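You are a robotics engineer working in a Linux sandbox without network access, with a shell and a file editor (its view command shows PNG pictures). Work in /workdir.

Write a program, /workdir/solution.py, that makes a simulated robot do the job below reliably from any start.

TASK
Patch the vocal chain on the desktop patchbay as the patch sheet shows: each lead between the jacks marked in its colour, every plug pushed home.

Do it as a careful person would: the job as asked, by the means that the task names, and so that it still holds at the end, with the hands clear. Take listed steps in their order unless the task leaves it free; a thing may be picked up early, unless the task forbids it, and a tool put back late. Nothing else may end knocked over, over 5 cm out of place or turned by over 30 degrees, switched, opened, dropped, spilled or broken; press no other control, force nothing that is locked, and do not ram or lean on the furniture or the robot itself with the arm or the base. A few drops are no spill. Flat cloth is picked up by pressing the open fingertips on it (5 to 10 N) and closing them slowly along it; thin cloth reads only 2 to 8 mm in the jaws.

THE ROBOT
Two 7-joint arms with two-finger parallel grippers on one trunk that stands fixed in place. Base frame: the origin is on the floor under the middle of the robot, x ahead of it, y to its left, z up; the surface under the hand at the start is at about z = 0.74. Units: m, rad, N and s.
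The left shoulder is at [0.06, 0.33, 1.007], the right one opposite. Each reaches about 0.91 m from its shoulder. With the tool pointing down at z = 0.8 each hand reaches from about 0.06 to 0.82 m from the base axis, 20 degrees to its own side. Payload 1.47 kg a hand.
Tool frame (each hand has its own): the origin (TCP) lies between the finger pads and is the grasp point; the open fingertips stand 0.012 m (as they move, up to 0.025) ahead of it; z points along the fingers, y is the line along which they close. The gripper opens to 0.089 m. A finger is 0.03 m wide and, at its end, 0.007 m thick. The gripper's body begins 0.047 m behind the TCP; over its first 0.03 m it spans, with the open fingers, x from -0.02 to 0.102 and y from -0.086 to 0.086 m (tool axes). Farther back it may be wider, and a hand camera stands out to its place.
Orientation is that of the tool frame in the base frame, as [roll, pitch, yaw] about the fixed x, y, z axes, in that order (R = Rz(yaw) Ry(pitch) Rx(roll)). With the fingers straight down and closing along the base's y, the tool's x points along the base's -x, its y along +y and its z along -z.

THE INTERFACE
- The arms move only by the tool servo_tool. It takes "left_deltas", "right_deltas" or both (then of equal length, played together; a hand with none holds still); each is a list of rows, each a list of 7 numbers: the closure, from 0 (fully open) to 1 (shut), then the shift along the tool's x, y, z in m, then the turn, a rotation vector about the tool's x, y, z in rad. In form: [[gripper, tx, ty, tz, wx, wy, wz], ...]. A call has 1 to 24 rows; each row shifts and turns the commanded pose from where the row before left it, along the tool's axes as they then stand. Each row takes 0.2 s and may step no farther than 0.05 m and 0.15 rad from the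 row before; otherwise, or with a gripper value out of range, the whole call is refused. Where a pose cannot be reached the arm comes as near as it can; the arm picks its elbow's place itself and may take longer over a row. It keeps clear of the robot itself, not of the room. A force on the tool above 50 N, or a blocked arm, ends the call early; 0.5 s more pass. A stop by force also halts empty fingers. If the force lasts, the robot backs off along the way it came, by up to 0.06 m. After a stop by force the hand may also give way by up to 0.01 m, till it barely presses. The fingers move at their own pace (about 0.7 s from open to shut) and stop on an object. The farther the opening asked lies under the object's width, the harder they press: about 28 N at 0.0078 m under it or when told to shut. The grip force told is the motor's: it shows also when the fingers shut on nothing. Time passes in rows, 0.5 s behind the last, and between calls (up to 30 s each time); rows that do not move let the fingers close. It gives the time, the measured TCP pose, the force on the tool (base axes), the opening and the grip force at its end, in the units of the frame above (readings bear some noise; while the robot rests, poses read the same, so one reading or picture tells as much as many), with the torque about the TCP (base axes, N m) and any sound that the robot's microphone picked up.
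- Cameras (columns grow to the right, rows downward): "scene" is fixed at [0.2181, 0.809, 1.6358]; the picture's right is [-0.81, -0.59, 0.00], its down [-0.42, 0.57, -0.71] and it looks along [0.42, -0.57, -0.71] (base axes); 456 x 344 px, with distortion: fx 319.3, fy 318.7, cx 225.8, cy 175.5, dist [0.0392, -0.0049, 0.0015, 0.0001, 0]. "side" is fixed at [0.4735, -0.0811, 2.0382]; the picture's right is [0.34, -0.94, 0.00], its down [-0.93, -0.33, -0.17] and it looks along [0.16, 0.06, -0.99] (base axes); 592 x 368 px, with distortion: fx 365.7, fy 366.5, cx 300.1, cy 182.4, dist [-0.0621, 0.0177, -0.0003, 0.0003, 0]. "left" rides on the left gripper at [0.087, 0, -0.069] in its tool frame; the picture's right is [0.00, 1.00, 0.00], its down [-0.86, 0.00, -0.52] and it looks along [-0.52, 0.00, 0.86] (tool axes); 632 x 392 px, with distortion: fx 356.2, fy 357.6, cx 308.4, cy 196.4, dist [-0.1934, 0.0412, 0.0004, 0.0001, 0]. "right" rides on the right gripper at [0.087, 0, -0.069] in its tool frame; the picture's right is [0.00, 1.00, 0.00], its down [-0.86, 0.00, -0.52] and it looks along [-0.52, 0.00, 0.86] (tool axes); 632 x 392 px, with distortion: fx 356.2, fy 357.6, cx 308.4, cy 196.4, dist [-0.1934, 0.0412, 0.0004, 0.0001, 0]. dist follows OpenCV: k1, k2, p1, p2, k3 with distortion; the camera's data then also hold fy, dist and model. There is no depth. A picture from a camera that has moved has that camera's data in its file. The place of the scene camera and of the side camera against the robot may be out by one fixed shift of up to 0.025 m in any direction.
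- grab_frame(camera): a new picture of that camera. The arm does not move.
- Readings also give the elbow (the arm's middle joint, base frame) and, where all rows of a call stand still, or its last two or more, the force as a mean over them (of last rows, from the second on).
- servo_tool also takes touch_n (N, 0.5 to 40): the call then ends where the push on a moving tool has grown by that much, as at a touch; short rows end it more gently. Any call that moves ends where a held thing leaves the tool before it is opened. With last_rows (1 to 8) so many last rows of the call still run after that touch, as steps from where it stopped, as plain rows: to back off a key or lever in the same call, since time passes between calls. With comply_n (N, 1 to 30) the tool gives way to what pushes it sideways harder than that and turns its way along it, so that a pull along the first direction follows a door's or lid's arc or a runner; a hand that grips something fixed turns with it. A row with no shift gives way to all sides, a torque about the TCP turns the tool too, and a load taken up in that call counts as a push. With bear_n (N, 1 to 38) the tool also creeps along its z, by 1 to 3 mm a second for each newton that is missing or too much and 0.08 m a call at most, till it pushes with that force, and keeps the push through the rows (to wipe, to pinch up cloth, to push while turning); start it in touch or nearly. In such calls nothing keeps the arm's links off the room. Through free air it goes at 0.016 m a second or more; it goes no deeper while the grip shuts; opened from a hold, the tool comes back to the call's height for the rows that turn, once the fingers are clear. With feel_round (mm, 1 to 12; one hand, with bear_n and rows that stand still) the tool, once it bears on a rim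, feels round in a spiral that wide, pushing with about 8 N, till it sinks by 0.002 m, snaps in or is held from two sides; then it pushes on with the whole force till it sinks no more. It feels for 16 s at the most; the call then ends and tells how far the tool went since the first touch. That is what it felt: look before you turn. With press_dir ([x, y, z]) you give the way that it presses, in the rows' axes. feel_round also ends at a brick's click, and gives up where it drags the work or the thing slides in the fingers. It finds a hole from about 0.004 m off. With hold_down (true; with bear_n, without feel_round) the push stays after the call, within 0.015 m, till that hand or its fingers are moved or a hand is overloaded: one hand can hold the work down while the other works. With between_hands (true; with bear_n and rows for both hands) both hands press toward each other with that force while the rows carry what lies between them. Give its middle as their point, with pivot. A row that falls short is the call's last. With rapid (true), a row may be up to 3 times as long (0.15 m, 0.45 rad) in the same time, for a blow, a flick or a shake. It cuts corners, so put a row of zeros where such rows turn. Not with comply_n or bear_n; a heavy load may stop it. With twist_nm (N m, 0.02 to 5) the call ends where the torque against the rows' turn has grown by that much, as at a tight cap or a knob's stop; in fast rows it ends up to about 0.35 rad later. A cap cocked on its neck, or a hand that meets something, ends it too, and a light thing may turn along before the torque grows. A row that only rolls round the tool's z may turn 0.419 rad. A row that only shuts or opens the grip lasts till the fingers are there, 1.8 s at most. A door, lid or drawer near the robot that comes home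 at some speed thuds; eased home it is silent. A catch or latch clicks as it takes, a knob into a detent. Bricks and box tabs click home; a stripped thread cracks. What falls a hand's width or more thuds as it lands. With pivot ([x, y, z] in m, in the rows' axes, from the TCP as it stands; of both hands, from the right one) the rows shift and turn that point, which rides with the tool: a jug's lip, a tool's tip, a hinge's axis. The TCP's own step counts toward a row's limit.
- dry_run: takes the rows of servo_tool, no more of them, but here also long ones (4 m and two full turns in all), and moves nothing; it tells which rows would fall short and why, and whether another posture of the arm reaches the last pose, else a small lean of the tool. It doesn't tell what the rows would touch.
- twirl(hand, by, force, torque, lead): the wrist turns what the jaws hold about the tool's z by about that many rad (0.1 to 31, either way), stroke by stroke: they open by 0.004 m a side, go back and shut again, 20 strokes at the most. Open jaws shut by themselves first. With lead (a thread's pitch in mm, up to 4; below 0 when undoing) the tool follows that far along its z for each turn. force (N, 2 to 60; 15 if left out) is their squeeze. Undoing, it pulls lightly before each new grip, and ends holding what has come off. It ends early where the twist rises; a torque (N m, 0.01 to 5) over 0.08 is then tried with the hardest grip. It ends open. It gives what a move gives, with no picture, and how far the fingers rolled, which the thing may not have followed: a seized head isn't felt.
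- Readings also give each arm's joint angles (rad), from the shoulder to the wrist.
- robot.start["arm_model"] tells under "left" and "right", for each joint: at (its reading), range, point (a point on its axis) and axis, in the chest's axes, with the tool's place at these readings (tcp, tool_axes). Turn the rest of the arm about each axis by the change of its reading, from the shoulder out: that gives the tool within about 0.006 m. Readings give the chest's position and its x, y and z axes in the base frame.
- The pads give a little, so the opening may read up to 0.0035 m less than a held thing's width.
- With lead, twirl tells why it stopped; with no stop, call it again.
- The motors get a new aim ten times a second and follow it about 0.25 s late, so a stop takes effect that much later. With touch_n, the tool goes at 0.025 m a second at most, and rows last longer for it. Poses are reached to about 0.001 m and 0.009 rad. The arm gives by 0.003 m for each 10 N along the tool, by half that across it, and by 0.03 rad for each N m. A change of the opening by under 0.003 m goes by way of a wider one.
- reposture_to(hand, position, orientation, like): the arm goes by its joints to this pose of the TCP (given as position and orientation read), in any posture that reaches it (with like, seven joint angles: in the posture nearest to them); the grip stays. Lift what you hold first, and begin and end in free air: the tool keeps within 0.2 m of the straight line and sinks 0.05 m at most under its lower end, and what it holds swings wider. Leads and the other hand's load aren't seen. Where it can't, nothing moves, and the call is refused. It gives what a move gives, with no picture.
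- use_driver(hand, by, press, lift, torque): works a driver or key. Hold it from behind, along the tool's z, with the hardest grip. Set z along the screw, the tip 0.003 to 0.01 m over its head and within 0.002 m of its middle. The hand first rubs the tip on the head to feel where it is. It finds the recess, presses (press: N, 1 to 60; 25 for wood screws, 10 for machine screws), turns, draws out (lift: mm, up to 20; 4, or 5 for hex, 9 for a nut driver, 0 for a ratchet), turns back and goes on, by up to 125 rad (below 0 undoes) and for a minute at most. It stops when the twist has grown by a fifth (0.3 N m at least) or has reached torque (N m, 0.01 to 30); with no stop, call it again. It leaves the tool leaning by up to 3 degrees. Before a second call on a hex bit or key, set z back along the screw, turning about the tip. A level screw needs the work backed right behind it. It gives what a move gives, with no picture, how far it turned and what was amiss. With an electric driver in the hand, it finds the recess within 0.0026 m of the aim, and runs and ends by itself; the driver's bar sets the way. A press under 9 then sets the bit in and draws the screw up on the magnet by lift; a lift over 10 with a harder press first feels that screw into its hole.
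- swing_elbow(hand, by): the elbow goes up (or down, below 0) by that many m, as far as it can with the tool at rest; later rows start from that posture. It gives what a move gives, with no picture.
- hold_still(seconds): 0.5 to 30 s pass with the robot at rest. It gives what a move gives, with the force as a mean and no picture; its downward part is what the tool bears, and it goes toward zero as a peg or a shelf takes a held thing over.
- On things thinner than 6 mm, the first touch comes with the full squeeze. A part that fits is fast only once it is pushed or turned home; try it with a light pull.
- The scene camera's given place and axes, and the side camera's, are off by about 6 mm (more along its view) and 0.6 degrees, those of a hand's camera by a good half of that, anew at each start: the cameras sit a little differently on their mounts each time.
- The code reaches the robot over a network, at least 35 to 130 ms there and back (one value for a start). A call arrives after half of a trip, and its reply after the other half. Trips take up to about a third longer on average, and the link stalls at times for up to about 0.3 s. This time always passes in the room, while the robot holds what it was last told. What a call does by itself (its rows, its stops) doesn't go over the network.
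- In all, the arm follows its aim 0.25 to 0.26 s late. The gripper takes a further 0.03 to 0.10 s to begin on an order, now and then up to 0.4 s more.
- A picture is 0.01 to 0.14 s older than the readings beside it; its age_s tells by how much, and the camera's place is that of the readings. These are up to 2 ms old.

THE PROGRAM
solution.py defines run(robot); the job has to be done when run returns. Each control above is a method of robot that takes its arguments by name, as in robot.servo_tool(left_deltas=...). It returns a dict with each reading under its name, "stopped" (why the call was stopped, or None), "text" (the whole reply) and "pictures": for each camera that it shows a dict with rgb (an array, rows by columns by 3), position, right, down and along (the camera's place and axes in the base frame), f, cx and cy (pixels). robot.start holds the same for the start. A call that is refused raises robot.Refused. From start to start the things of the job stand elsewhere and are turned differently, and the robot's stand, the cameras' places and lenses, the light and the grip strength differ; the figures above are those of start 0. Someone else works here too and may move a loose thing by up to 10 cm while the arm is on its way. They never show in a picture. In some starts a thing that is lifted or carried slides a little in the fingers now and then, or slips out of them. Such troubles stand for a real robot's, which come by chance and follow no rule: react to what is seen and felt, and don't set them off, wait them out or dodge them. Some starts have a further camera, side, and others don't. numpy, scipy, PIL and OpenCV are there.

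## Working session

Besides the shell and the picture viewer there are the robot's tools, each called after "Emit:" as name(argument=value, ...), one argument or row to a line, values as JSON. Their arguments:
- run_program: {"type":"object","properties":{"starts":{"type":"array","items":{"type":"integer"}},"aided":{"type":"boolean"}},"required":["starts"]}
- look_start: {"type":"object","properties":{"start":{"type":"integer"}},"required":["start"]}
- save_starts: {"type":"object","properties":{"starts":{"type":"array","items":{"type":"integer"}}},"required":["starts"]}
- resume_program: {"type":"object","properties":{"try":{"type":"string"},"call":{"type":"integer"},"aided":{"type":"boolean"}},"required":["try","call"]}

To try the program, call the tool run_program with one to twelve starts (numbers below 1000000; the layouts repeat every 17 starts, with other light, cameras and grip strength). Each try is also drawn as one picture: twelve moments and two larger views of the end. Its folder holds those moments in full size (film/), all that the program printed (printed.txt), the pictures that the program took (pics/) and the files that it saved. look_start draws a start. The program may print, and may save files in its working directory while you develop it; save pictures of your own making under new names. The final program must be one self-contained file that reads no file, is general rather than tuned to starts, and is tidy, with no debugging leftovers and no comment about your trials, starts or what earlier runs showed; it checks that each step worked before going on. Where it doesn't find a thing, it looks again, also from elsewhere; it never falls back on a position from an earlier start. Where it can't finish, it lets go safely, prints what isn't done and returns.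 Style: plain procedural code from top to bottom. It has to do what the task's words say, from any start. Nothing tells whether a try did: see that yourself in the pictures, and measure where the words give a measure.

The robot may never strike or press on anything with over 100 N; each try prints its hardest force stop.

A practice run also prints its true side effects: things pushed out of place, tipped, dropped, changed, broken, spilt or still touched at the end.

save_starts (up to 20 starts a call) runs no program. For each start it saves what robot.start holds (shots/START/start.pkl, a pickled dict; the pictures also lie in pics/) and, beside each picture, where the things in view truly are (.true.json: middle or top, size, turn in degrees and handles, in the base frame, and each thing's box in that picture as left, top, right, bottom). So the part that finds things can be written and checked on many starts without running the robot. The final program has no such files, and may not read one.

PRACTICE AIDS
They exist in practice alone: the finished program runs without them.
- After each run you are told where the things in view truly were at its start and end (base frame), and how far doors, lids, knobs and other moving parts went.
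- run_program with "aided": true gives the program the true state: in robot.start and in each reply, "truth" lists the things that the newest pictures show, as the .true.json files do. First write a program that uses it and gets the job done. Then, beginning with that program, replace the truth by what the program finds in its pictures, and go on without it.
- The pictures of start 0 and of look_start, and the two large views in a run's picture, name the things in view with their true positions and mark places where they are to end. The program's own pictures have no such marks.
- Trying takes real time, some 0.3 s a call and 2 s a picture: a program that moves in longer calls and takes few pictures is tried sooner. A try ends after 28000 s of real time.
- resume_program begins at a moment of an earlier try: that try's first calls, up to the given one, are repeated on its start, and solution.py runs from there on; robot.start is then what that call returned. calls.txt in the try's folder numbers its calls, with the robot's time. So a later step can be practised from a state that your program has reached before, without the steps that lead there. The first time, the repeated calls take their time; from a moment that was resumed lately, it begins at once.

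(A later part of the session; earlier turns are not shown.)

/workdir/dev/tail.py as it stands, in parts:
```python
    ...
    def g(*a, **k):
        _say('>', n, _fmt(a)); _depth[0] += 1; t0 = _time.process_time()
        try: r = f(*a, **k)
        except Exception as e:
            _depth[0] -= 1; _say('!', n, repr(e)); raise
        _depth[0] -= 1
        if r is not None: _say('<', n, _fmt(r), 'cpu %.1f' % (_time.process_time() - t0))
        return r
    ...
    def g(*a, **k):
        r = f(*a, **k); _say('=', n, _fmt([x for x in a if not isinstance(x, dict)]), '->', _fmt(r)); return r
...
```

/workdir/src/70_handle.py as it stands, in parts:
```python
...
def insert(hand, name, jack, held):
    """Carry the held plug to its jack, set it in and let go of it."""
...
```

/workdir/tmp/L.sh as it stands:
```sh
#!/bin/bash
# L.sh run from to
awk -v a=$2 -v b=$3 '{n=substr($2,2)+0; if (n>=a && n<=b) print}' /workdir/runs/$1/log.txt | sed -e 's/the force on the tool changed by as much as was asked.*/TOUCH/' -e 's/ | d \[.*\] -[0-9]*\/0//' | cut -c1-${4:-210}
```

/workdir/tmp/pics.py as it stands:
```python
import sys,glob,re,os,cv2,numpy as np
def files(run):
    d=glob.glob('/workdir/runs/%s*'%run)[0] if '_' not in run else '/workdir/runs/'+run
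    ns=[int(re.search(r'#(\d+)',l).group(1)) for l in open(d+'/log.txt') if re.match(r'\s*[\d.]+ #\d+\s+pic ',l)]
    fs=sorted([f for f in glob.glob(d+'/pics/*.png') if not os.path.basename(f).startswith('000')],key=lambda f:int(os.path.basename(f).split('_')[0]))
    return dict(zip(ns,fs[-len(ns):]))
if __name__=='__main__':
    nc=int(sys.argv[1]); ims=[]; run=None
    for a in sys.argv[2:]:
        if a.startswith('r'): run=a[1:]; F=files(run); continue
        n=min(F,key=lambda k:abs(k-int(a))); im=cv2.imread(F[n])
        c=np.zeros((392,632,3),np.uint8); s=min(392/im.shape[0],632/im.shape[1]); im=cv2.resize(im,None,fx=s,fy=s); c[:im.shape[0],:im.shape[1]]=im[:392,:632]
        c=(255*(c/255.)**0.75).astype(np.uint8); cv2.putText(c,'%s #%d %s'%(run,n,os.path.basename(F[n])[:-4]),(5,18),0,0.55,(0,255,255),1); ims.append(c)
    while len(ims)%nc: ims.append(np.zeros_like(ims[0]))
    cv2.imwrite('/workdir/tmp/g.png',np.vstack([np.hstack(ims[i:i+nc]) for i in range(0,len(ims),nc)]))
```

Emit:
run_program(
  starts=[9,14,15,10,16,1],
  aided=true,
)

```text
start 9: the program ran to its end; ended at 830 s after 542 calls; force stops 1, the hardest at 50 N; side effects: none; picture: runs/016_start9/film.png
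truly, at the start (base frame, m): green patch lead middle [0.788, 0.57, 0.747]; green patch plug middle [0.669, 0.61, 0.751], turned -99.0 degrees; green patch plug middle [0.663, 0.57, 0.751], turned -99.0 degrees; red patch lead middle [0.774, 0.489, 0.747]; red patch plug middle [0.656, 0.529, 0.751], turned -99.0 degrees; red patch plug middle [0.649, 0.489, 0.751], turned -99.0 degrees; purple patch lead middle [0.797, -0.536, 0.747]; purple patch plug middle [0.681, -0.489, 0.751], turned -102.0 degrees; purple patch plug middle [0.673, -0.53, 0.751], turned -102.0 degrees; yellow patch lead middle [0.779, -0.616, 0.747]; yellow patch plug middle [0.664, -0.57, 0.751], turned -102.0 degrees; yellow patch plug middle [0.655, -0.61, 0.751], turned -102.0 degrees; desktop patchbay middle [0.641, -0.076, 0.767], turned -104.0 degrees
truly, at the end (base frame, m): green patch lead middle [0.691, -0.077, 0.897]; green patch plug middle [0.688, -0.017, 0.8], turned -101.0 degrees; green patch plug middle [0.605, -0.091, 0.8], turned -101.0 degrees; red patch lead middle [0.658, -0.016, 0.838]; red patch plug middle [0.699, 0.028, 0.8], turned 82.0 degrees; red patch plug middle [0.616, -0.046, 0.8], turned -103.0 degrees; purple patch lead middle [0.658, -0.181, 0.877]; purple patch plug middle [0.583, -0.18, 0.8], turned -97.0 degrees; purple patch plug middle [0.665, -0.106, 0.8], turned -8.0 degrees; yellow patch lead middle [0.669, -0.061, 0.827]; yellow patch plug middle [0.628, -0.001, 0.8], turned -98.0 degrees; yellow patch plug middle [0.677, -0.061, 0.8], turned -49.0 degrees
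the patchbay has moved
the red plug sits badly in the fingers

start 14: the program ran to its end; ended at 3339 s after 2113 calls; force stops 1, the hardest at 50 N; side effects: none; picture: runs/016_start14/film.png
truly, at the start (base frame, m): green patch lead middle [0.668, 0.571, 0.747]; green patch plug middle [0.545, 0.595, 0.751], turned -92.0 degrees; green patch plug middle [0.544, 0.554, 0.751], turned -92.0 degrees; red patch lead middle [0.665, 0.488, 0.747]; red patch plug middle [0.542, 0.513, 0.751], turned -92.0 degrees; red patch plug middle [0.541, 0.472, 0.751], turned -92.0 degrees; purple patch lead middle [0.765, -0.46, 0.747]; purple patch plug middle [0.641, -0.443, 0.751], turned -88.0 degrees; purple patch plug middle [0.643, -0.484, 0.751], turned -88.0 degrees; yellow patch lead middle [0.768, -0.542, 0.747]; yellow patch plug middle [0.644, -0.525, 0.751], turned -88.0 degrees; yellow patch plug middle [0.646, -0.566, 0.751], turned -88.0 degrees; desktop patchbay middle [0.575, -0.013, 0.767], turned -113.0 degrees
truly, at the end (base frame, m): green patch lead middle [0.553, 0.031, 0.869]; green patch plug middle [0.63, 0.038, 0.8], turned -142.0 degrees; green patch plug middle [0.537, -0.022, 0.8], turned 110.0 degrees; red patch lead middle [0.438, 0.246, 0.759]; red patch plug middle [0.418, 0.13, 0.747], turned 26.0 degrees; red patch plug middle [0.437, 0.128, 0.747], turned -163.0 degrees; purple patch lead middle [0.516, -0.08, 0.853]; purple patch plug middle [0.594, -0.046, 0.8], turned -157.0 degrees; purple patch plug middle [0.502, -0.107, 0.8], turned -38.0 degrees; yellow patch lead middle [0.658, 0.037, 0.84]; yellow patch plug middle [0.573, 0.063, 0.8], turned -102.0 degrees; yellow patch plug middle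 [0.612, -0.004, 0.801], turned -86.0 degrees; grey lead tray middle [0.629, 0.531, 0.744], turned -92.0 degrees
the purple plug has slid in the fingers
the purple plug sits badly in the fingers
the purple plug sits badly in the fingers
the purple plug has slid in the fingers
the fingers met something above the green plug
the fingers met something above the green plug
the fingers met something above the green plug
the fingers met something above the green plug
the fingers met something above the red plug
the fingers met something above the red plug
the fingers met something above the red plug
the fingers met something above the red plug
the fingers did not close on the barrel of the red plug
the fingers met something above the red plug
the fingers did not close on the barrel of the red plug
the fingers met something above the red plug
the purple plug has slid in the fingers
the purple plug sits badly in the fingers
the purple plug sits badly in the fingers
the fingers met something above the green plug
the fingers met something above the green plug
the fingers did not close on the barrel of the green plug
the fingers met something above the green plug
the red plug is not where it was seen
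the red plug is not where it was seen
the red plug is not where it was seen
the red plug is not where it was seen
the red plug is not where it was seen
the red plug is not where it was seen
the red plug is not where it was seen
the red plug is not where it was seen
the red plug is not where it was seen
the red plug is not where it was seen
the red plug is not where it was seen
the red plug is not where it was seen
the red plug is not where it was seen
the fingers met something above the red plug
the red plug is not where it was seen
the red plug is not where it was seen
Not done: the red plug is not home in input 3.
Not done: the red plug is not home in output 1.

start 15: the program ran to its end; ended at 805 s after 512 calls; force stops 0; side effects: none; picture: runs/016_start15/film.png
truly, at the start (base frame, m): green patch lead middle [0.807, 0.479, 0.747]; green patch plug middle [0.693, 0.531, 0.751], turned -106.0 degrees; green patch plug middle [0.682, 0.492, 0.751], turned -106.0 degrees; red patch lead middle [0.784, 0.399, 0.747]; red patch plug middle [0.671, 0.452, 0.751], turned -106.0 degrees; red patch plug middle [0.66, 0.413, 0.751], turned -106.0 degrees; purple patch lead middle [0.785, -0.491, 0.747]; purple patch plug middle [0.661, -0.493, 0.751], turned -80.0 degrees; purple patch plug middle [0.668, -0.533, 0.751], turned -80.0 degrees; yellow patch lead middle [0.8, -0.572, 0.747]; yellow patch plug middle [0.675, -0.573, 0.751], turned -80.0 degrees; yellow patch plug middle [0.682, -0.614, 0.751], turned -80.0 degrees; desktop patchbay middle [0.636, -0.034, 0.767], turned -110.0 degrees
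truly, at the end (base frame, m): green patch lead middle [0.685, -0.036, 0.899]; green patch plug middle [0.689, 0.02, 0.8], turned -103.0 degrees; green patch plug middle [0.599, -0.045, 0.8], turned -106.0 degrees; red patch lead middle [0.662, 0.033, 0.833]; red patch plug middle [0.705, 0.063, 0.801], turned 165.0 degrees; red patch plug middle [0.615, -0.002, 0.8], turned -95.0 degrees; purple patch lead middle [0.648, -0.14, 0.867]; purple patch plug middle [0.567, -0.131, 0.8], turned -101.0 degrees; purple patch plug middle [0.657, -0.066, 0.8], turned -1.0 degrees; yellow patch lead middle [0.717, 0.003, 0.863]; yellow patch plug middle [0.631, 0.041, 0.8], turned -104.0 degrees; yellow patch plug middle [0.673, -0.023, 0.8], turned -34.0 degrees

start 10: the program ran to its end; ended at 928 s after 622 calls; force stops 0; side effects: none; picture: runs/016_start10/film.png
truly, at the start (base frame, m): green patch lead middle [0.717, 0.584, 0.747]; green patch plug middle [0.593, 0.57, 0.751], turned -74.0 degrees; green patch plug middle [0.604, 0.531, 0.751], turned -74.0 degrees; red patch lead middle [0.74, 0.504, 0.747]; red patch plug middle [0.615, 0.491, 0.751], turned -74.0 degrees; red patch plug middle [0.626, 0.452, 0.751], turned -74.0 degrees; purple patch lead middle [0.767, -0.542, 0.747]; purple patch plug middle [0.645, -0.515, 0.751], turned -93.0 degrees; purple patch plug middle [0.643, -0.556, 0.751], turned -93.0 degrees; yellow patch lead middle [0.763, -0.623, 0.747]; yellow patch plug middle [0.641, -0.597, 0.751], turned -93.0 degrees; yellow patch plug middle [0.64, -0.638, 0.751], turned -93.0 degrees; desktop patchbay middle [0.577, 0.036, 0.767], turned -68.0 degrees
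truly, at the end (base frame, m): green patch lead middle [0.617, 0.059, 0.9]; green patch plug middle [0.58, 0.111, 0.801], turned -98.0 degrees; green patch plug middle [0.557, 0.003, 0.8], turned -65.0 degrees; red patch lead middle [0.571, 0.09, 0.845]; red patch plug middle [0.562, 0.154, 0.8], turned 109.0 degrees; red patch plug middle [0.54, 0.045, 0.8], turned -74.0 degrees; purple patch lead middle [0.649, -0.037, 0.89]; purple patch plug middle [0.592, -0.082, 0.8], turned -90.0 degrees; purple patch plug middle [0.615, 0.026, 0.8], turned -46.0 degrees; yellow patch lead middle [0.586, 0.061, 0.824]; yellow patch plug middle [0.522, 0.088, 0.8], turned -74.0 degrees; yellow patch plug middle [0.597, 0.069, 0.804], turned -44.0 degrees; grey lead tray middle [0.692, 0.534, 0.744], turned -74.0 degrees

start 16: the program ran to its end; ended at 744 s after 496 calls; force stops 0; side effects: none; picture: runs/016_start16/film.png
truly, at the start (base frame, m): green patch lead middle [0.811, 0.544, 0.747]; green patch plug middle [0.687, 0.532, 0.751], turned -75.0 degrees; green patch plug middle [0.697, 0.492, 0.751], turned -75.0 degrees; red patch lead middle [0.832, 0.464, 0.747]; red patch plug middle [0.708, 0.452, 0.751], turned -75.0 degrees; red patch plug middle [0.718, 0.413, 0.751], turned -75.0 degrees; purple patch lead middle [0.726, -0.546, 0.747]; purple patch plug middle [0.603, -0.566, 0.751], turned -71.0 degrees; purple patch plug middle [0.616, -0.604, 0.751], turned -71.0 degrees; yellow patch lead middle [0.752, -0.623, 0.747]; yellow patch plug middle [0.629, -0.643, 0.751], turned -71.0 degrees; yellow patch plug middle [0.642, -0.682, 0.751], turned -71.0 degrees; desktop patchbay middle [0.572, -0.097, 0.767], turned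 -98.0 degrees; patch sheet middle [0.815, -0.081, 0.873], turned -92.0 degrees
truly, at the end (base frame, m): green patch lead middle [0.631, -0.102, 0.88]; green patch plug middle [0.612, -0.033, 0.8], turned -99.0 degrees; green patch plug middle [0.538, -0.116, 0.8], turned -100.0 degrees; red patch lead middle [0.624, -0.049, 0.902]; red patch plug middle [0.619, 0.012, 0.8], turned -131.0 degrees; red patch plug middle [0.545, -0.07, 0.8], turned -100.0 degrees; purple patch lead middle [0.598, -0.198, 0.884]; purple patch plug middle [0.526, -0.207, 0.8], turned -100.0 degrees; purple patch plug middle [0.6, -0.124, 0.8], turned -1.0 degrees; yellow patch lead middle [0.635, -0.034, 0.886]; yellow patch plug middle [0.551, -0.025, 0.8], turned -92.0 degrees; yellow patch plug middle [0.606, -0.079, 0.8], turned -33.0 degrees; beige lead tray middle [0.703, -0.595, 0.744], turned -72.0 degrees

start 1: the program ran to its end; ended at 818 s after 563 calls; force stops 0; side effects: none; picture: runs/016_start1/film.png
truly, at the start (base frame, m): green patch lead middle [0.691, 0.621, 0.747]; green patch plug middle [0.566, 0.623, 0.751], turned -81.0 degrees; green patch plug middle [0.572, 0.582, 0.751], turned -82.0 degrees; red patch lead middle [0.703, 0.54, 0.747]; red patch plug middle [0.578, 0.542, 0.751], turned -81.0 degrees; red patch plug middle [0.584, 0.501, 0.751], turned -82.0 degrees; purple patch lead middle [0.766, -0.464, 0.747]; purple patch plug middle [0.642, -0.457, 0.751], turned -84.0 degrees; purple patch plug middle [0.647, -0.498, 0.751], turned -84.0 degrees; yellow patch lead middle [0.775, -0.546, 0.747]; yellow patch plug middle [0.651, -0.539, 0.751], turned -84.0 degrees; yellow patch plug middle [0.656, -0.579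, 0.751], turned -84.0 degrees; desktop patchbay middle [0.588, 0.03, 0.767], turned -93.0 degrees
truly, at the end (base frame, m): green patch lead middle [0.64, 0.033, 0.895]; green patch plug middle [0.623, 0.097, 0.8], turned -110.0 degrees; green patch plug middle [0.556, 0.009, 0.801], turned -99.0 degrees; red patch lead middle [0.591, 0.093, 0.839]; red patch plug middle [0.626, 0.143, 0.8], turned 95.0 degrees; red patch plug middle [0.559, 0.054, 0.8], turned -98.0 degrees; purple patch lead middle [0.622, -0.069, 0.885]; purple patch plug middle [0.551, -0.083, 0.8], turned -85.0 degrees; purple patch plug middle [0.618, 0.005, 0.8], turned -4.0 degrees; yellow patch lead middle [0.611, 0.051, 0.826]; yellow patch plug middle [0.561, 0.1, 0.8], turned -88.0 degrees; yellow patch plug middle [0.621, 0.051, 0.8], turned -39.0 degrees; grey lead tray middle [0.66, 0.578, 0.744], turned -82.0 degrees
the green plug sits badly in the fingers
the patchbay has moved
the red plug sits badly in the fingers
```

```bash
cd /workdir; for s in 9 14 15 10 16 1; do echo == $s; grep -n "passed its limit\|50 N" runs/016_start$s/log.txt | cut -c1-260; done; tmp/L.sh 016_start10 590 622 200 | grep -v "\. servo\|repos"; grep -n "press_home\|'bear_n': [23]" runs/016_start10/log.txt | cut -c1-220
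```

```text
== 9
570: 603.0 #392      . servo r 6 {'bear_n': 32} [0.6664 -0.0591 0.8494] [166 -12] F [-0.7, -0.1, 0.4] w 0.0084 q [0.4 0.7 0.1 1.5 -0.3 0.8 -2.3] stopped in row 6 (right hand): the force on the tool passed its limit at 50 N (the readings are from after the stop
662: 703.1 #454      . servo l 6 {'bear_n': 24} [0.6088 -0.0457 0.8508] [-185 -11] F [0.6, 0.4, 9.4] w 0.0085 q [0.1 0.8 0.7 1.4 -0.7 1 -2.2]  stops so far: 1, the hardest at 50 N
776: 809.6 #529      . servo r 6 {'bear_n': 24} [0.6928 0.0308 0.8598] [165 -11] F [-5.3, -2.1, 21.1] w 0.0083 q [0.4 1 0.3 0.9 -0.4 1.1 -2.2]  stops so far: 1, the hardest at 50 N
777: 811.4 #530      . servo r 6 {'bear_n': 32} [0.6911 0.0305 0.8496] [165 -12] F [-4.4, -2.7, 30.3] w 0.0083 q [0.4 1 0.3 1 -0.4 1.1 -2.2]  stops so far: 1, the hardest at 50 N
== 14
2049:2199.9 #1372      . servo r 1  [0.4212 0.1171 0.7788] [90 61] F [-0.8, 0.4, 0.0] w 0.0 q [-0.4 1.4 1.3 2.2 1 -0.2 -2.5] stopped in row 1 (right hand): the force on the tool passed its limit at 50 N (the readings are from after the stop); the commanded pos
2733:2922.2 #1830      . servo r 6 {'bear_n': 24} [0.5292 -0.0187 0.8509] [157 -11] F [-0.9, 1.2, 9.2] w 0.0083 q [-0.2 0.6 1 1.9 -0.9 1 -1.6]  stops so far: 1, the hardest at 50 N
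2822:3016.4 #1887      . servo r 6 {'bear_n': 24} [0.5308 -0.0187 0.8535] [157 -10] F [-1.5, -1.0, 10.2] w 0.0085 q [-0.2 0.6 1 1.9 -0.8 1 -1.6]  stops so far: 1, the hardest at 50 N
2823:3018.1 #1888      . servo r 6 {'bear_n': 32} [0.5299 -0.0184 0.8495] [157 -12] F [-1.8, -2.2, 30.0] w 0.0085 q [-0.2 0.6 0.9 1.9 -0.8 1 -1.6]  stops so far: 1, the hardest at 50 N
2914:3112.0 #1947      . servo r 6 {'bear_n': 24} [0.5317 -0.0192 0.8541] [157 -10] F [-2.6, -0.5, 9.3] w 0.0085 q [-0.2 0.6 1 1.9 -0.9 1 -1.6]  stops so far: 1, the hardest at 50 N
2915:3113.7 #1948      . servo r 6 {'bear_n': 32} [0.5309 -0.0188 0.8499] [157 -11] F [-0.7, -0.7, 29.5] w 0.0085 q [-0.2 0.6 1 1.9 -0.9 1 -1.5]  stops so far: 1, the hardest at 50 N
2982:3173.5 #1992      . servo l 6 {'bear_n': 24} [0.6235 0.0367 0.8603] [-173 -12] F [-3.8, 1.3, 20.1] w 0.0085 q [0.2 0.6 0.4 1.6 -0.5 0.8 -2.2]  stops so far: 1, the hardest at 50 N
2983:3175.2 #1993      . servo l 6 {'bear_n': 32} [0.6216 0.0373 0.8496] [-173 -12] F [-2.3, 2.7, 29.0] w 0.0085 q [0.2 0.6 0.4 1.7 -0.5 0.8 -2.2]  stops so far: 1, the hardest at 50 N
== 15
== 10
== 16
== 1
 877.5 #590      pic right r [0.358 0.145 0.747] 32/90 | r [0.54 0.045 0.8] -74/1 intool [-0.0064 -0.0005 0.0292]
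 877.5 #590      = plug_between_fingers (red) -> ([-0.0112 0 0.0203], [0.4807 -0.0247 0.8765])
 877.5 #590    < take ([-0.0112 0 0.0203], [0.4807 -0.0247 0.8765]) cpu 0.1
 877.5 #590    > insert (right, red, (output, 1), ([-0.0112 0 0.0203], [0.4807 -0.0247 0.8765]))
 882.2 #592      pic right r [0.424 0.125 0.89] 110/0 | r [0.54 0.045 0.8] -74/0 intool [-0.0078 0.0005 0.0292]
 882.2 #592      = bay_in_place () -> True
 882.2 #592      = plug_after_sliding (red, ([-0.0112 0 0.0203], [0.4807 -0.0247 0.8765]), True) -> ([-0.0112 0 0.0203], [0.4807 -0.0247 0.8765])
 885.2 #594      pic right r [0.563 0.155 0.845] 110/0 | r [0.54 0.045 0.8] -74/0 intool [-0.0073 0.0006 0.0285]
 885.2 #594      = bay_in_place () -> True
 885.2 #594      = plug_after_sliding (red, ([-0.0112 0 0.0203], [0.4807 -0.0247 0.8765]), False) -> ([-0.0114 0 0.0199], [0.4025 -0.0246 0.9151])
 885.2 #594      > enter (right, red, (output, 1), ([-0.0114 0 0.0199], [0.4025 -0.0246 0.9151]), -2.932)
 892.9 #600        pic right r [0.563 0.155 0.813] 109/2 | r [0.54 0.045 0.8] -74/0 intool [-0.0076 0.0008 0.0286]
 892.9 #600        = plug_after_sliding (red, ([-0.0114 0 0.0199], [0.4025 -0.0246 0.9151]), False) -> ([-0.0114 0 0.0199], [0.4025 -0.0246 0.9151])
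 892.9 #600      < enter 0.0166 cpu 0.1
 896.6 #603    > press_home (right, (output, 1))
 915.6 #614  > inspect_plugs ()
 924.2 #620    pic left r [0.562 0.154 0.8] 109/1 | r [0.54 0.045 0.8] -74/0
 924.2 #620    = bay_in_place () -> True
 924.2 #620    = plug_in_jack (purple, (input, 6)) -> (0.9552, 0.001428)
 924.2 #620    = plug_in_jack (purple, (output, 4)) -> (0.9335, 0.001502)
 924.2 #620    = plug_in_jack (green, (input, 4)) -> (0.954, 0.0004662)
 924.2 #620    = plug_in_jack (green, (output, 2)) -> (0.7836, 0.001214)
 924.2 #620    = plug_in_jack (yellow, (input, 2)) -> (0.9833, -0.0002576)
 924.2 #620    = plug_in_jack (yellow, (output, 3)) -> (0.9212, 0.002885)
 924.2 #620    = plug_in_jack (red, (input, 3)) -> (0.9617, 0.0001516)
 924.2 #620    = plug_in_jack (red, (output, 1)) -> (0.9537, 0.0001995)
 924.2 #620  > let_go ()
146: 148.4 #108    > press_home (right, (input, 6))
151: 155.3 #113      . servo r 6 {'bear_n': 24} [0.5849 -0.0812 0.8503] [172 -11] F [-1.3, -0.8, 12.4] w 0.0084 q [-0.3 0.6 0.9 1.9 -0.8 0.9 -2]  heard: snap
213: 208.5 #151    > press_home (right, (output, 4))
219: 216.2 #157      . servo r 6 {'bear_n': 24} [0.6061 0.0261 0.85] [182 -11] F [-0.6, 0.1, 9.8] w 0.0084 q [0.4 0.6 0.2 1.6 -0.3 0.8 -2.4]  heard: snap
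301: 301.2 #209    > press_home (left, (input, 4))
308: 310.4 #216      . servo l 6 {'bear_n': 24} [0.5506 -0.0005 0.8523] [-158 -11] F [-1.6, -1.1, 10.0] w 0.0084 q [0 0.6 0.7 1.8 -0.7 0.9 -1.7]  chest axes: [[1.0, 0.0, 0.0002], [0.0, 1.0, 0.0], [-0.0002, 0.0, 1.0]]
309: 312.1 #217      . servo l 6 {'bear_n': 32} [0.55 -0.0007 0.8499] [-158 -12] F [-1.1, 0.4, 29.3] w 0.0084 q [0.1 0.6 0.7 1.8 -0.7 0.9 -1.7]  heard: snap
366: 357.7 #251    > press_home (left, (output, 2))
371: 364.8 #256      . servo l 6 {'bear_n': 24} [0.5717 0.1081 0.8512] [-158 -10] F [0.9, -1.5, 9.1] w 0.0085 q [-0.3 0.5 0.9 1.9 -0.7 0.9 -1.8]  heard: snap
452: 446.6 #307    > press_home (right, (input, 2))
459: 455.1 #314      . servo r 6 {'bear_n': 24} [0.5151 0.0874 0.8502] [192 -10] F [-2.6, -5.2, 18.3] w 0.0085 q [0.1 0.7 0.9 1.7 -0.8 0.9 -2.1]  heard: snap
524: 510.3 #355    > press_home (left, (output, 3))
531: 518.6 #362      . servo l 6 {'bear_n': 24} [0.5904 0.0649 0.8539] [-158 -11] F [-1.7, 0.3, 12.9] w 0.0084 q [0.2 0.5 0.4 1.8 -0.4 0.8 -2]  chest axes: [[1.0, 0.0, 0.0003], [0.0, 1.0, 0.0], [-0.0003, 0.0, 1.0]]
532: 520.3 #363      . servo l 6 {'bear_n': 32} [0.5894 0.0643 0.8525] [-158 -12] F [-1.0, 1.0, 30.3] w 0.0084 q [0.2 0.5 0.3 1.8 -0.5 0.8 -1.9]  chest axes: [[1.0, 0.0, 0.0006], [0.0, 1.0, 0.0001], [-0.0006, -0.0001, 1.
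543: 530.2 #369    > press_home (left, (output, 3))
550: 540.2 #376      . servo l 6 {'bear_n': 24} [0.5902 0.0651 0.8534] [-158 -11] F [-1.4, 2.1, 20.9] w 0.0083 q [0.2 0.5 0.3 1.8 -0.4 0.8 -2]  chest axes: [[1.0, 0.0, 0.0005], [0.0, 1.0, 0.0], [-0.0005, 0.0, 1.0]]
551: 542.0 #377      . servo l 6 {'bear_n': 32} [0.5897 0.0649 0.8525] [-158 -12] F [-2.3, 1.0, 30.9] w 0.0083 q [0.2 0.5 0.3 1.8 -0.4 0.8 -2]  chest axes: [[1.0, 0.0, 0.0007], [0.0, 1.0, 0.0001], [-0.0007, -0.0001, 1.0]
562: 552.2 #383    > press_home (left, (output, 3))
567: 561.4 #388      . servo l 6 {'bear_n': 24} [0.5906 0.0649 0.8534] [-158 -11] F [-3.2, 2.1, 22.7] w 0.0083 q [0.2 0.5 0.3 1.8 -0.4 0.8 -2]  chest axes: [[1.0, 0.0, 0.0005], [0.0, 1.0, 0.0], [-0.0005, 0.0, 1.0]]
568: 563.1 #389      . servo l 6 {'bear_n': 32} [0.5898 0.0646 0.8523] [-158 -12] F [-2.9, 1.0, 31.4] w 0.0083 q [0.2 0.5 0.3 1.8 -0.4 0.8 -2]  chest axes: [[1.0, 0.0, 0.0007], [0.0, 1.0, 0.0], [-0.0007, 0.0, 1.0]]
579: 573.1 #395    > press_home (left, (output, 3))
584: 581.4 #400      . servo l 6 {'bear_n': 24} [0.5916 0.0654 0.8534] [-158 -11] F [-2.5, 1.4, 22.4] w 0.0083 q [0.2 0.5 0.3 1.8 -0.4 0.8 -2]  chest axes: [[1.0, 0.0, 0.0005], [0.0, 1.0, 0.0], [-0.0005, 0.0, 1.0]]
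585: 583.2 #401      . servo l 6 {'bear_n': 32} [0.5908 0.0653 0.8527] [-158 -12] F [-2.2, 1.7, 29.9] w 0.0083 q [0.2 0.5 0.3 1.8 -0.4 0.8 -2]  chest axes: [[1.0, 0.0, 0.0006], [0.0, 1.0, 0.0001], [-0.0006, -0.0001, 1.0]
596: 593.1 #407    > press_home (left, (output, 3))
603: 603.4 #414      . servo l 6 {'bear_n': 24} [0.5927 0.0659 0.8534] [-158 -11] F [-2.6, 2.3, 21.6] w 0.0082 q [0.2 0.5 0.3 1.8 -0.4 0.8 -2]  chest axes: [[1.0, 0.0, 0.0005], [0.0, 1.0, 0.0], [-0.0005, 0.0, 1.0]]
604: 605.1 #415      . servo l 6 {'bear_n': 32} [0.5908 0.0656 0.8522] [-158 -12] F [-5.6, 0.3, 34.1] w 0.0082 q [0.2 0.5 0.3 1.8 -0.4 0.8 -2]  chest axes: [[1.0, 0.0, 0.0006], [0.0, 1.0, 0.0001], [-0.0006, -0.0001, 1.0]
615: 615.2 #421    > press_home (left, (output, 3))
620: 623.9 #426      . servo l 6 {'bear_n': 24} [0.5917 0.0653 0.8535] [-158 -11] F [-2.9, 2.1, 20.9] w 0.0083 q [0.3 0.5 0.3 1.8 -0.4 0.8 -2]  chest axes: [[1.0, 0.0, 0.0005], [0.0, 1.0, 0.0], [-0.0005, 0.0, 1.0]]
621: 625.6 #427      . servo l 6 {'bear_n': 32} [0.5906 0.0651 0.8523] [-158 -11] F [-2.4, 0.7, 31.6] w 0.0083 q [0.3 0.5 0.3 1.8 -0.4 0.8 -2]  chest axes: [[1.0, 0.0, 0.0007], [0.0, 1.0, 0.0001], [-0.0007, -0.0001, 1.0]
632: 635.8 #433    > press_home (left, (output, 3))
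639: 646.0 #440      . servo l 6 {'bear_n': 24} [0.5927 0.0658 0.8537] [-158 -11] F [-3.2, 3.1, 20.1] w 0.0083 q [0.3 0.5 0.3 1.8 -0.4 0.8 -2]  chest axes: [[1.0, 0.0, 0.0005], [0.0, 1.0, 0.0], [-0.0005, 0.0, 1.0]]
640: 647.8 #441      . servo l 6 {'bear_n': 32} [0.5918 0.0656 0.8524] [-158 -11] F [-3.1, 1.3, 31.3] w 0.0083 q [0.3 0.5 0.3 1.8 -0.4 0.8 -2]  chest axes: [[1.0, 0.0, 0.0007], [0.0, 1.0, 0.0], [-0.0007, 0.0, 1.0]]
651: 657.8 #447    > press_home (left, (output, 3))
657: 667.1 #453      . servo l 6 {'bear_n': 24} [0.5918 0.0652 0.8534] [-158 -11] F [-3.4, 1.5, 23.0] w 0.0086 q [0.3 0.5 0.3 1.8 -0.4 0.8 -2]  chest axes: [[1.0, 0.0, 0.0005], [0.0, 1.0, 0.0], [-0.0005, 0.0, 1.0]]
658: 668.9 #454      . servo l 6 {'bear_n': 32} [0.5907 0.065 0.8525] [-158 -12] F [-3.0, 0.6, 31.8] w 0.0086 q [0.3 0.5 0.2 1.8 -0.4 0.8 -2]  chest axes: [[1.0, 0.0, 0.0007], [0.0, 1.0, 0.0], [-0.0007, 0.0, 1.0]]
669: 678.8 #460    > press_home (left, (output, 3))
675: 688.7 #466      . servo l 6 {'bear_n': 24} [0.5898 0.0647 0.8531] [-158 -11] F [-1.9, 0.4, 20.6] w 0.0087 q [0.3 0.5 0.2 1.8 -0.4 0.8 -2]  chest axes: [[1.0, 0.0, 0.0004], [0.0, 1.0, 0.0], [-0.0004, 0.0, 1.0]]
676: 690.4 #467      . servo l 6 {'bear_n': 32} [0.589 0.0644 0.8521] [-158 -12] F [-4.5, 0.4, 31.7] w 0.0087 q [0.3 0.5 0.2 1.8 -0.4 0.8 -2]  chest axes: [[1.0, 0.0, 0.0007], [0.0, 1.0, 0.0], [-0.0007, 0.0, 1.0]]
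687: 700.3 #473    > press_home (left, (output, 3))
692: 709.0 #478      . servo l 6 {'bear_n': 24} [0.5904 0.0653 0.8532] [-158 -11] F [-2.0, 1.4, 21.9] w 0.0086 q [0.3 0.5 0.2 1.8 -0.3 0.8 -2]  chest axes: [[1.0, 0.0, 0.0005], [0.0, 1.0, 0.0], [-0.0005, 0.0, 1.0]]
693: 710.7 #479      . servo l 6 {'bear_n': 32} [0.5896 0.0647 0.8522] [-158 -12] F [-1.5, -0.2, 30.2] w 0.0086 q [0.3 0.4 0.2 1.8 -0.4 0.7 -2]  chest axes: [[1.0, 0.0, 0.0006], [0.0, 1.0, 0.0001], [-0.0006, -0.0001, 1.0
704: 720.6 #485    > press_home (left, (output, 3))
710: 730.0 #491      . servo l 6 {'bear_n': 24} [0.5915 0.0649 0.8537] [-158 -11] F [-3.3, 2.4, 21.3] w 0.0085 q [0.3 0.5 0.2 1.8 -0.3 0.8 -2]  chest axes: [[1.0, 0.0, 0.0005], [0.0, 1.0, 0.0], [-0.0005, 0.0, 1.0]]
711: 731.7 #492      . servo l 6 {'bear_n': 32} [0.5904 0.065 0.8522] [-158 -11] F [-1.8, 2.2, 30.7] w 0.0085 q [0.3 0.5 0.2 1.8 -0.4 0.8 -2]  chest axes: [[1.0, 0.0, 0.0007], [0.0, 1.0, 0.0], [-0.0007, 0.0, 1.0]]
722: 741.6 #498    > press_home (left, (output, 3))
728: 751.0 #504      . servo l 6 {'bear_n': 24} [0.59 0.0649 0.8534] [-158 -11] F [-3.8, 1.3, 21.3] w 0.0083 q [0.3 0.5 0.2 1.8 -0.3 0.8 -2]  chest axes: [[1.0, 0.0, 0.0005], [0.0, 1.0, 0.0], [-0.0005, 0.0, 1.0]]
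729: 752.8 #505      . servo l 6 {'bear_n': 32} [0.5888 0.0644 0.8522] [-158 -12] F [-2.0, 1.1, 30.7] w 0.0083 q [0.3 0.5 0.2 1.8 -0.4 0.8 -2]  chest axes: [[1.0, 0.0, 0.0007], [0.0, 1.0, 0.0001], [-0.0007, -0.0001, 1.0]
813: 835.3 #558    > press_home (left, (input, 3))
818: 842.1 #563      . servo l 6 {'bear_n': 24} [0.5333 0.0419 0.8501] [-158 -11] F [-3.3, 0.6, 14.4] w 0.0084 q [-0.1 0.5 0.7 1.9 -0.6 0.8 -1.7]  heard: snap
881: 896.6 #603    > press_home (right, (output, 1))
888: 908.8 #610      . servo r 6 {'bear_n': 24} [0.5569 0.1533 0.853] [192 -11] F [-1.5, -2.0, 10.2] w 0.0083 q [0.5 0.8 0.4 1.3 -0.5 1 -2.3]  chest axes: [[1.0, 0.0, 0.0002], [0.0, 1.0, 0.0001], [-0.0002, -0.0001, 1.0]]
889: 910.5 #611      . servo r 6 {'bear_n': 32} [0.5566 0.1533 0.8502] [192 -12] F [-1.9, -3.1, 30.1] w 0.0083 q [0.5 0.8 0.4 1.3 -0.5 0.9 -2.3]  heard: snap
```

View /workdir/runs/016_start10/film.png

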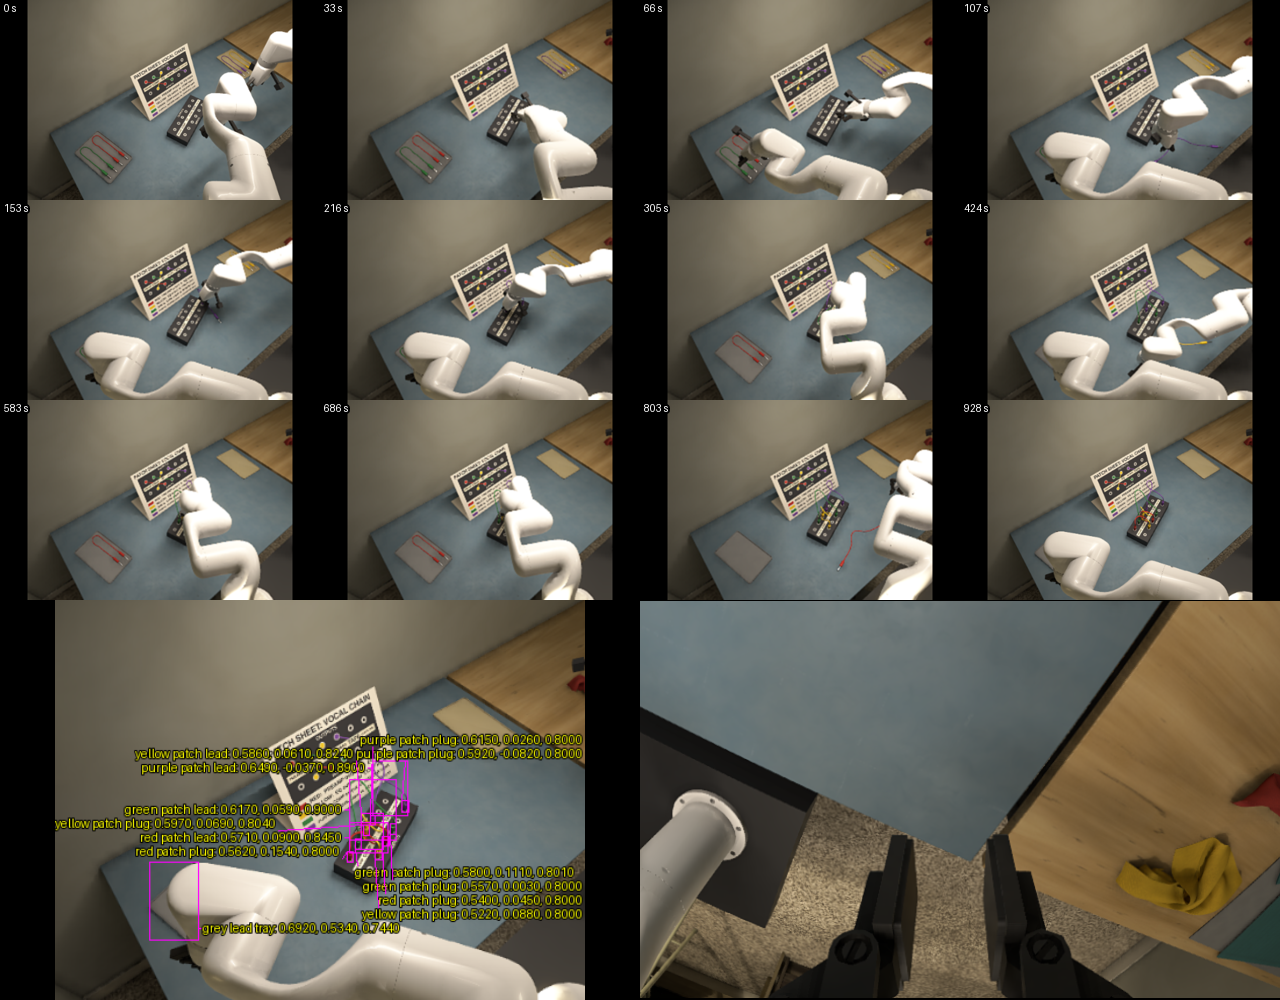

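```bash
cd /workdir && tmp/L.sh 016_start10 335 368 200 | grep "pic \|>" ; python tmp/pics.py 3 r016_start10 341 344 346 352 367 620
```

```text
 484.8 #337    > take (left, yellow, [0.4 -0.0673 0.747], -1.833)
 489.8 #341      pic left y [0.522 0.088 0.8] -73/0 | y [0.4 -0.069 0.748] -12/82 intool [-0.0058 -0.0001 0.025]
 489.8 #341      = plug_between_fingers (yellow) -> ([-0.0086 0.0002 0.0167], [0.3612 0.0136 0.9324])
 489.8 #341    > insert (left, yellow, (output, 3), ([-0.0086 0.0002 0.0167], [0.3612 0.0136 0.9324]))
 494.1 #343      pic left y [0.522 0.088 0.8] -73/0 | y [0.464 0.014 0.891] -42/2 intool [-0.0057 0.0006 0.0255]
 494.1 #343      = bay_in_place () -> True
 494.1 #343      = plug_after_sliding (yellow, ([-0.0086 0.0002 0.0167], [0.3612 0.0136 0.9324]), True) -> ([-0.0086 0.0002 0.0167], [0.3612 0.0136 0.9324])
 497.2 #345      pic left y [0.522 0.088 0.8] -72/0 | y [0.598 0.068 0.846] -42/1 intool [-0.0052 0.0004 0.0259]
 497.2 #345      = bay_in_place () -> True
 497.2 #345      = plug_after_sliding (yellow, ([-0.0086 0.0002 0.0167], [0.3612 0.0136 0.9324]), False) -> ([-0.0086 0.0002 0.0167], [0.3612 0.0136 0.9324])
 497.2 #345      > enter (left, yellow, (output, 3), ([-0.0086 0.0002 0.0167], [0.3612 0.0136 0.9324]), -2.756)
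 506.6 #351        pic left y [0.523 0.088 0.8] -72/1 | y [0.597 0.069 0.811] -42/0 intool [-0.0052 0.001 0.026]
 506.6 #351        = plug_after_sliding (yellow, ([-0.0086 0.0002 0.0167], [0.3612 0.0136 0.9324]), False) -> ([-0.0084 0.0002 0.017], [0.4175 0.0135 0.9086])
 507.7 #353        pic left y [0.523 0.088 0.8] -72/1 | y [0.598 0.069 0.811] -42/1 intool [-0.0058 0.0006 0.0261]
 507.7 #353        = plug_after_sliding (yellow, ([-0.0086 0.0002 0.0167], [0.3612 0.0136 0.9324]), False) -> ([-0.0084 0.0002 0.017], [0.4175 0.0135 0.9086])
 510.3 #355    > press_home (left, (output, 3))
 525.8 #366  > advance (yellow, (output, 3), False)
 525.8 #366    > approach ((output, 3))
 526.8 #368      pic left y [0.522 0.088 0.8] -73/1 | y [0.597 0.069 0.804] -42/1
 526.8 #368      = bay_in_place () -> True
```

View /workdir/tmp/g.png

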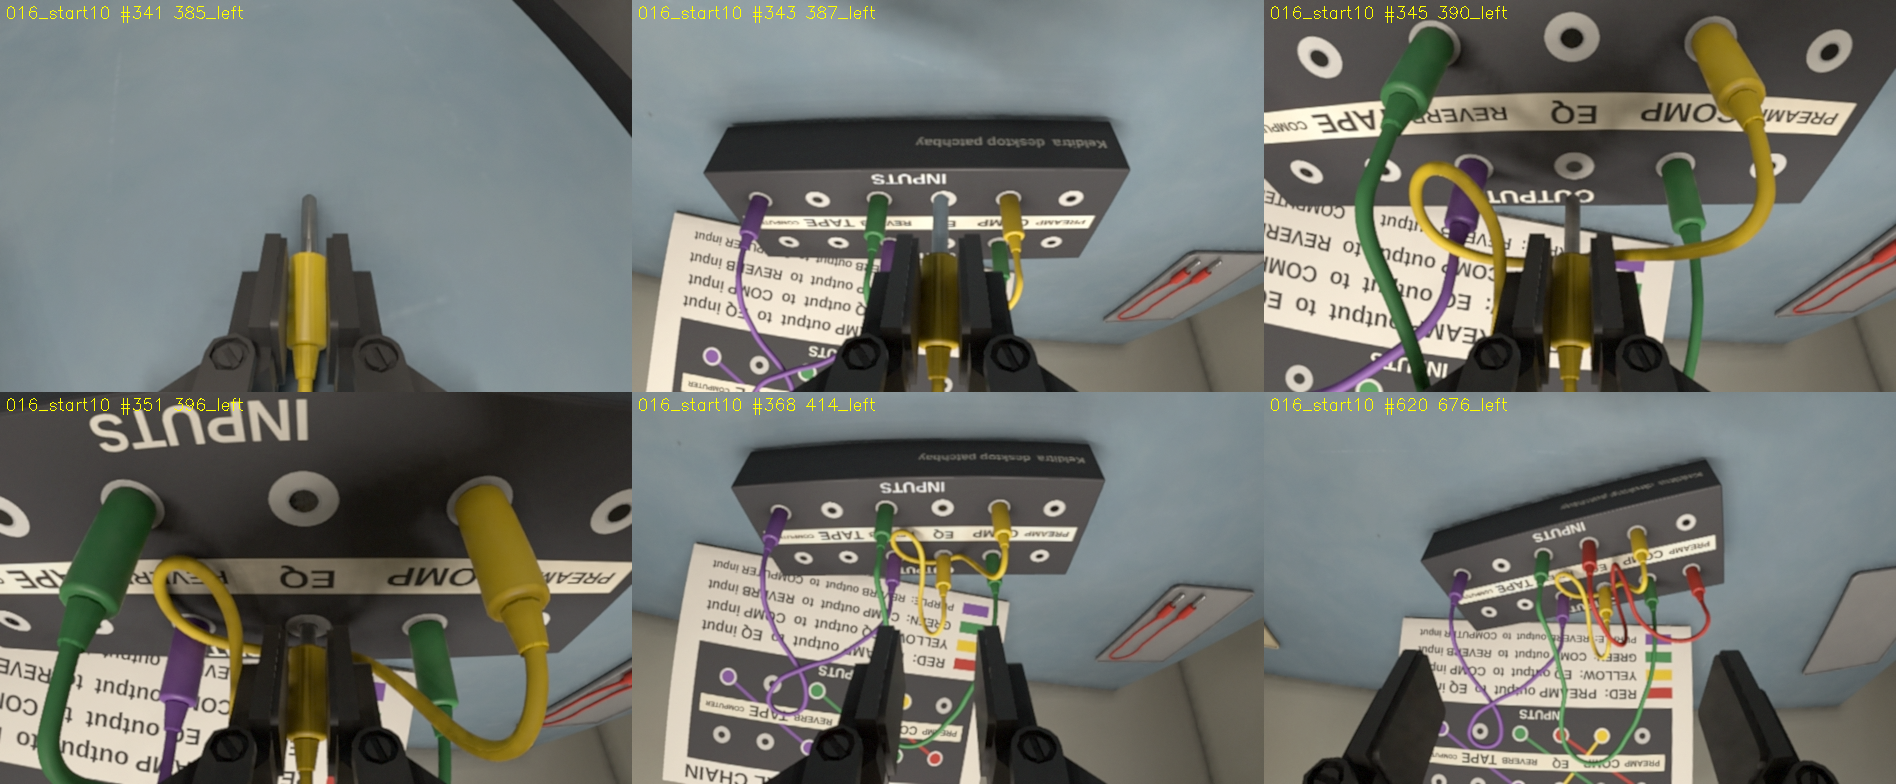

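```bash
cd /workdir && cat > tmp/second.py <<'EOF'
import sys,re,cv2,numpy as np
sys.path.insert(0,'/workdir/tmp'); from pics import files
rows=[]
for run in sys.argv[1:]:
    F=files(run); L=open(f'/workdir/runs/{run}/log.txt').read().split('\n'); last=None; got={}; fin=None; insp=False
    for l in L:
        m=re.match(r'\s*[\d.]+ #(\d+)\s+(.*)',l)
        if not m: continue
        if m.group(2).startswith('pic '):
            last=int(m.group(1))
            if insp and fin is None: fin=last
        if '> inspect_plugs' in l: insp=True
        e=re.match(r'> enter \((\w+), (\w+), \(output',m.group(2))
        if e and e.group(2) not in got: got[e.group(2)]=(last,e.group(1))
    tiles=[]
    for n,h in list(got.values())[:4]+[(fin,'')]:
        im=cv2.imread(F[n]) if n else np.zeros((392,632,3),np.uint8); im=(255*(im/255.)**0.75).astype(np.uint8)
        if not h: im=cv2.resize(im[30:330,70:554],(632,392))
        im=cv2.resize(im,(400,248),interpolation=cv2.INTER_AREA); cv2.putText(im,'%s #%s %s'%(run[9:],n,h),(5,240),0,0.5,(0,255,255),1); tiles.append(im)
    while len(tiles)<5: tiles.insert(-1,0*tiles[0])
    rows.append(np.hstack(tiles))
cv2.imwrite('/workdir/tmp/g.png',np.vstack(rows))
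EOF
python tmp/second.py 016_start9 016_start14 016_start15 016_start10 016_start16 016_start1
```

```text
(no output)
```

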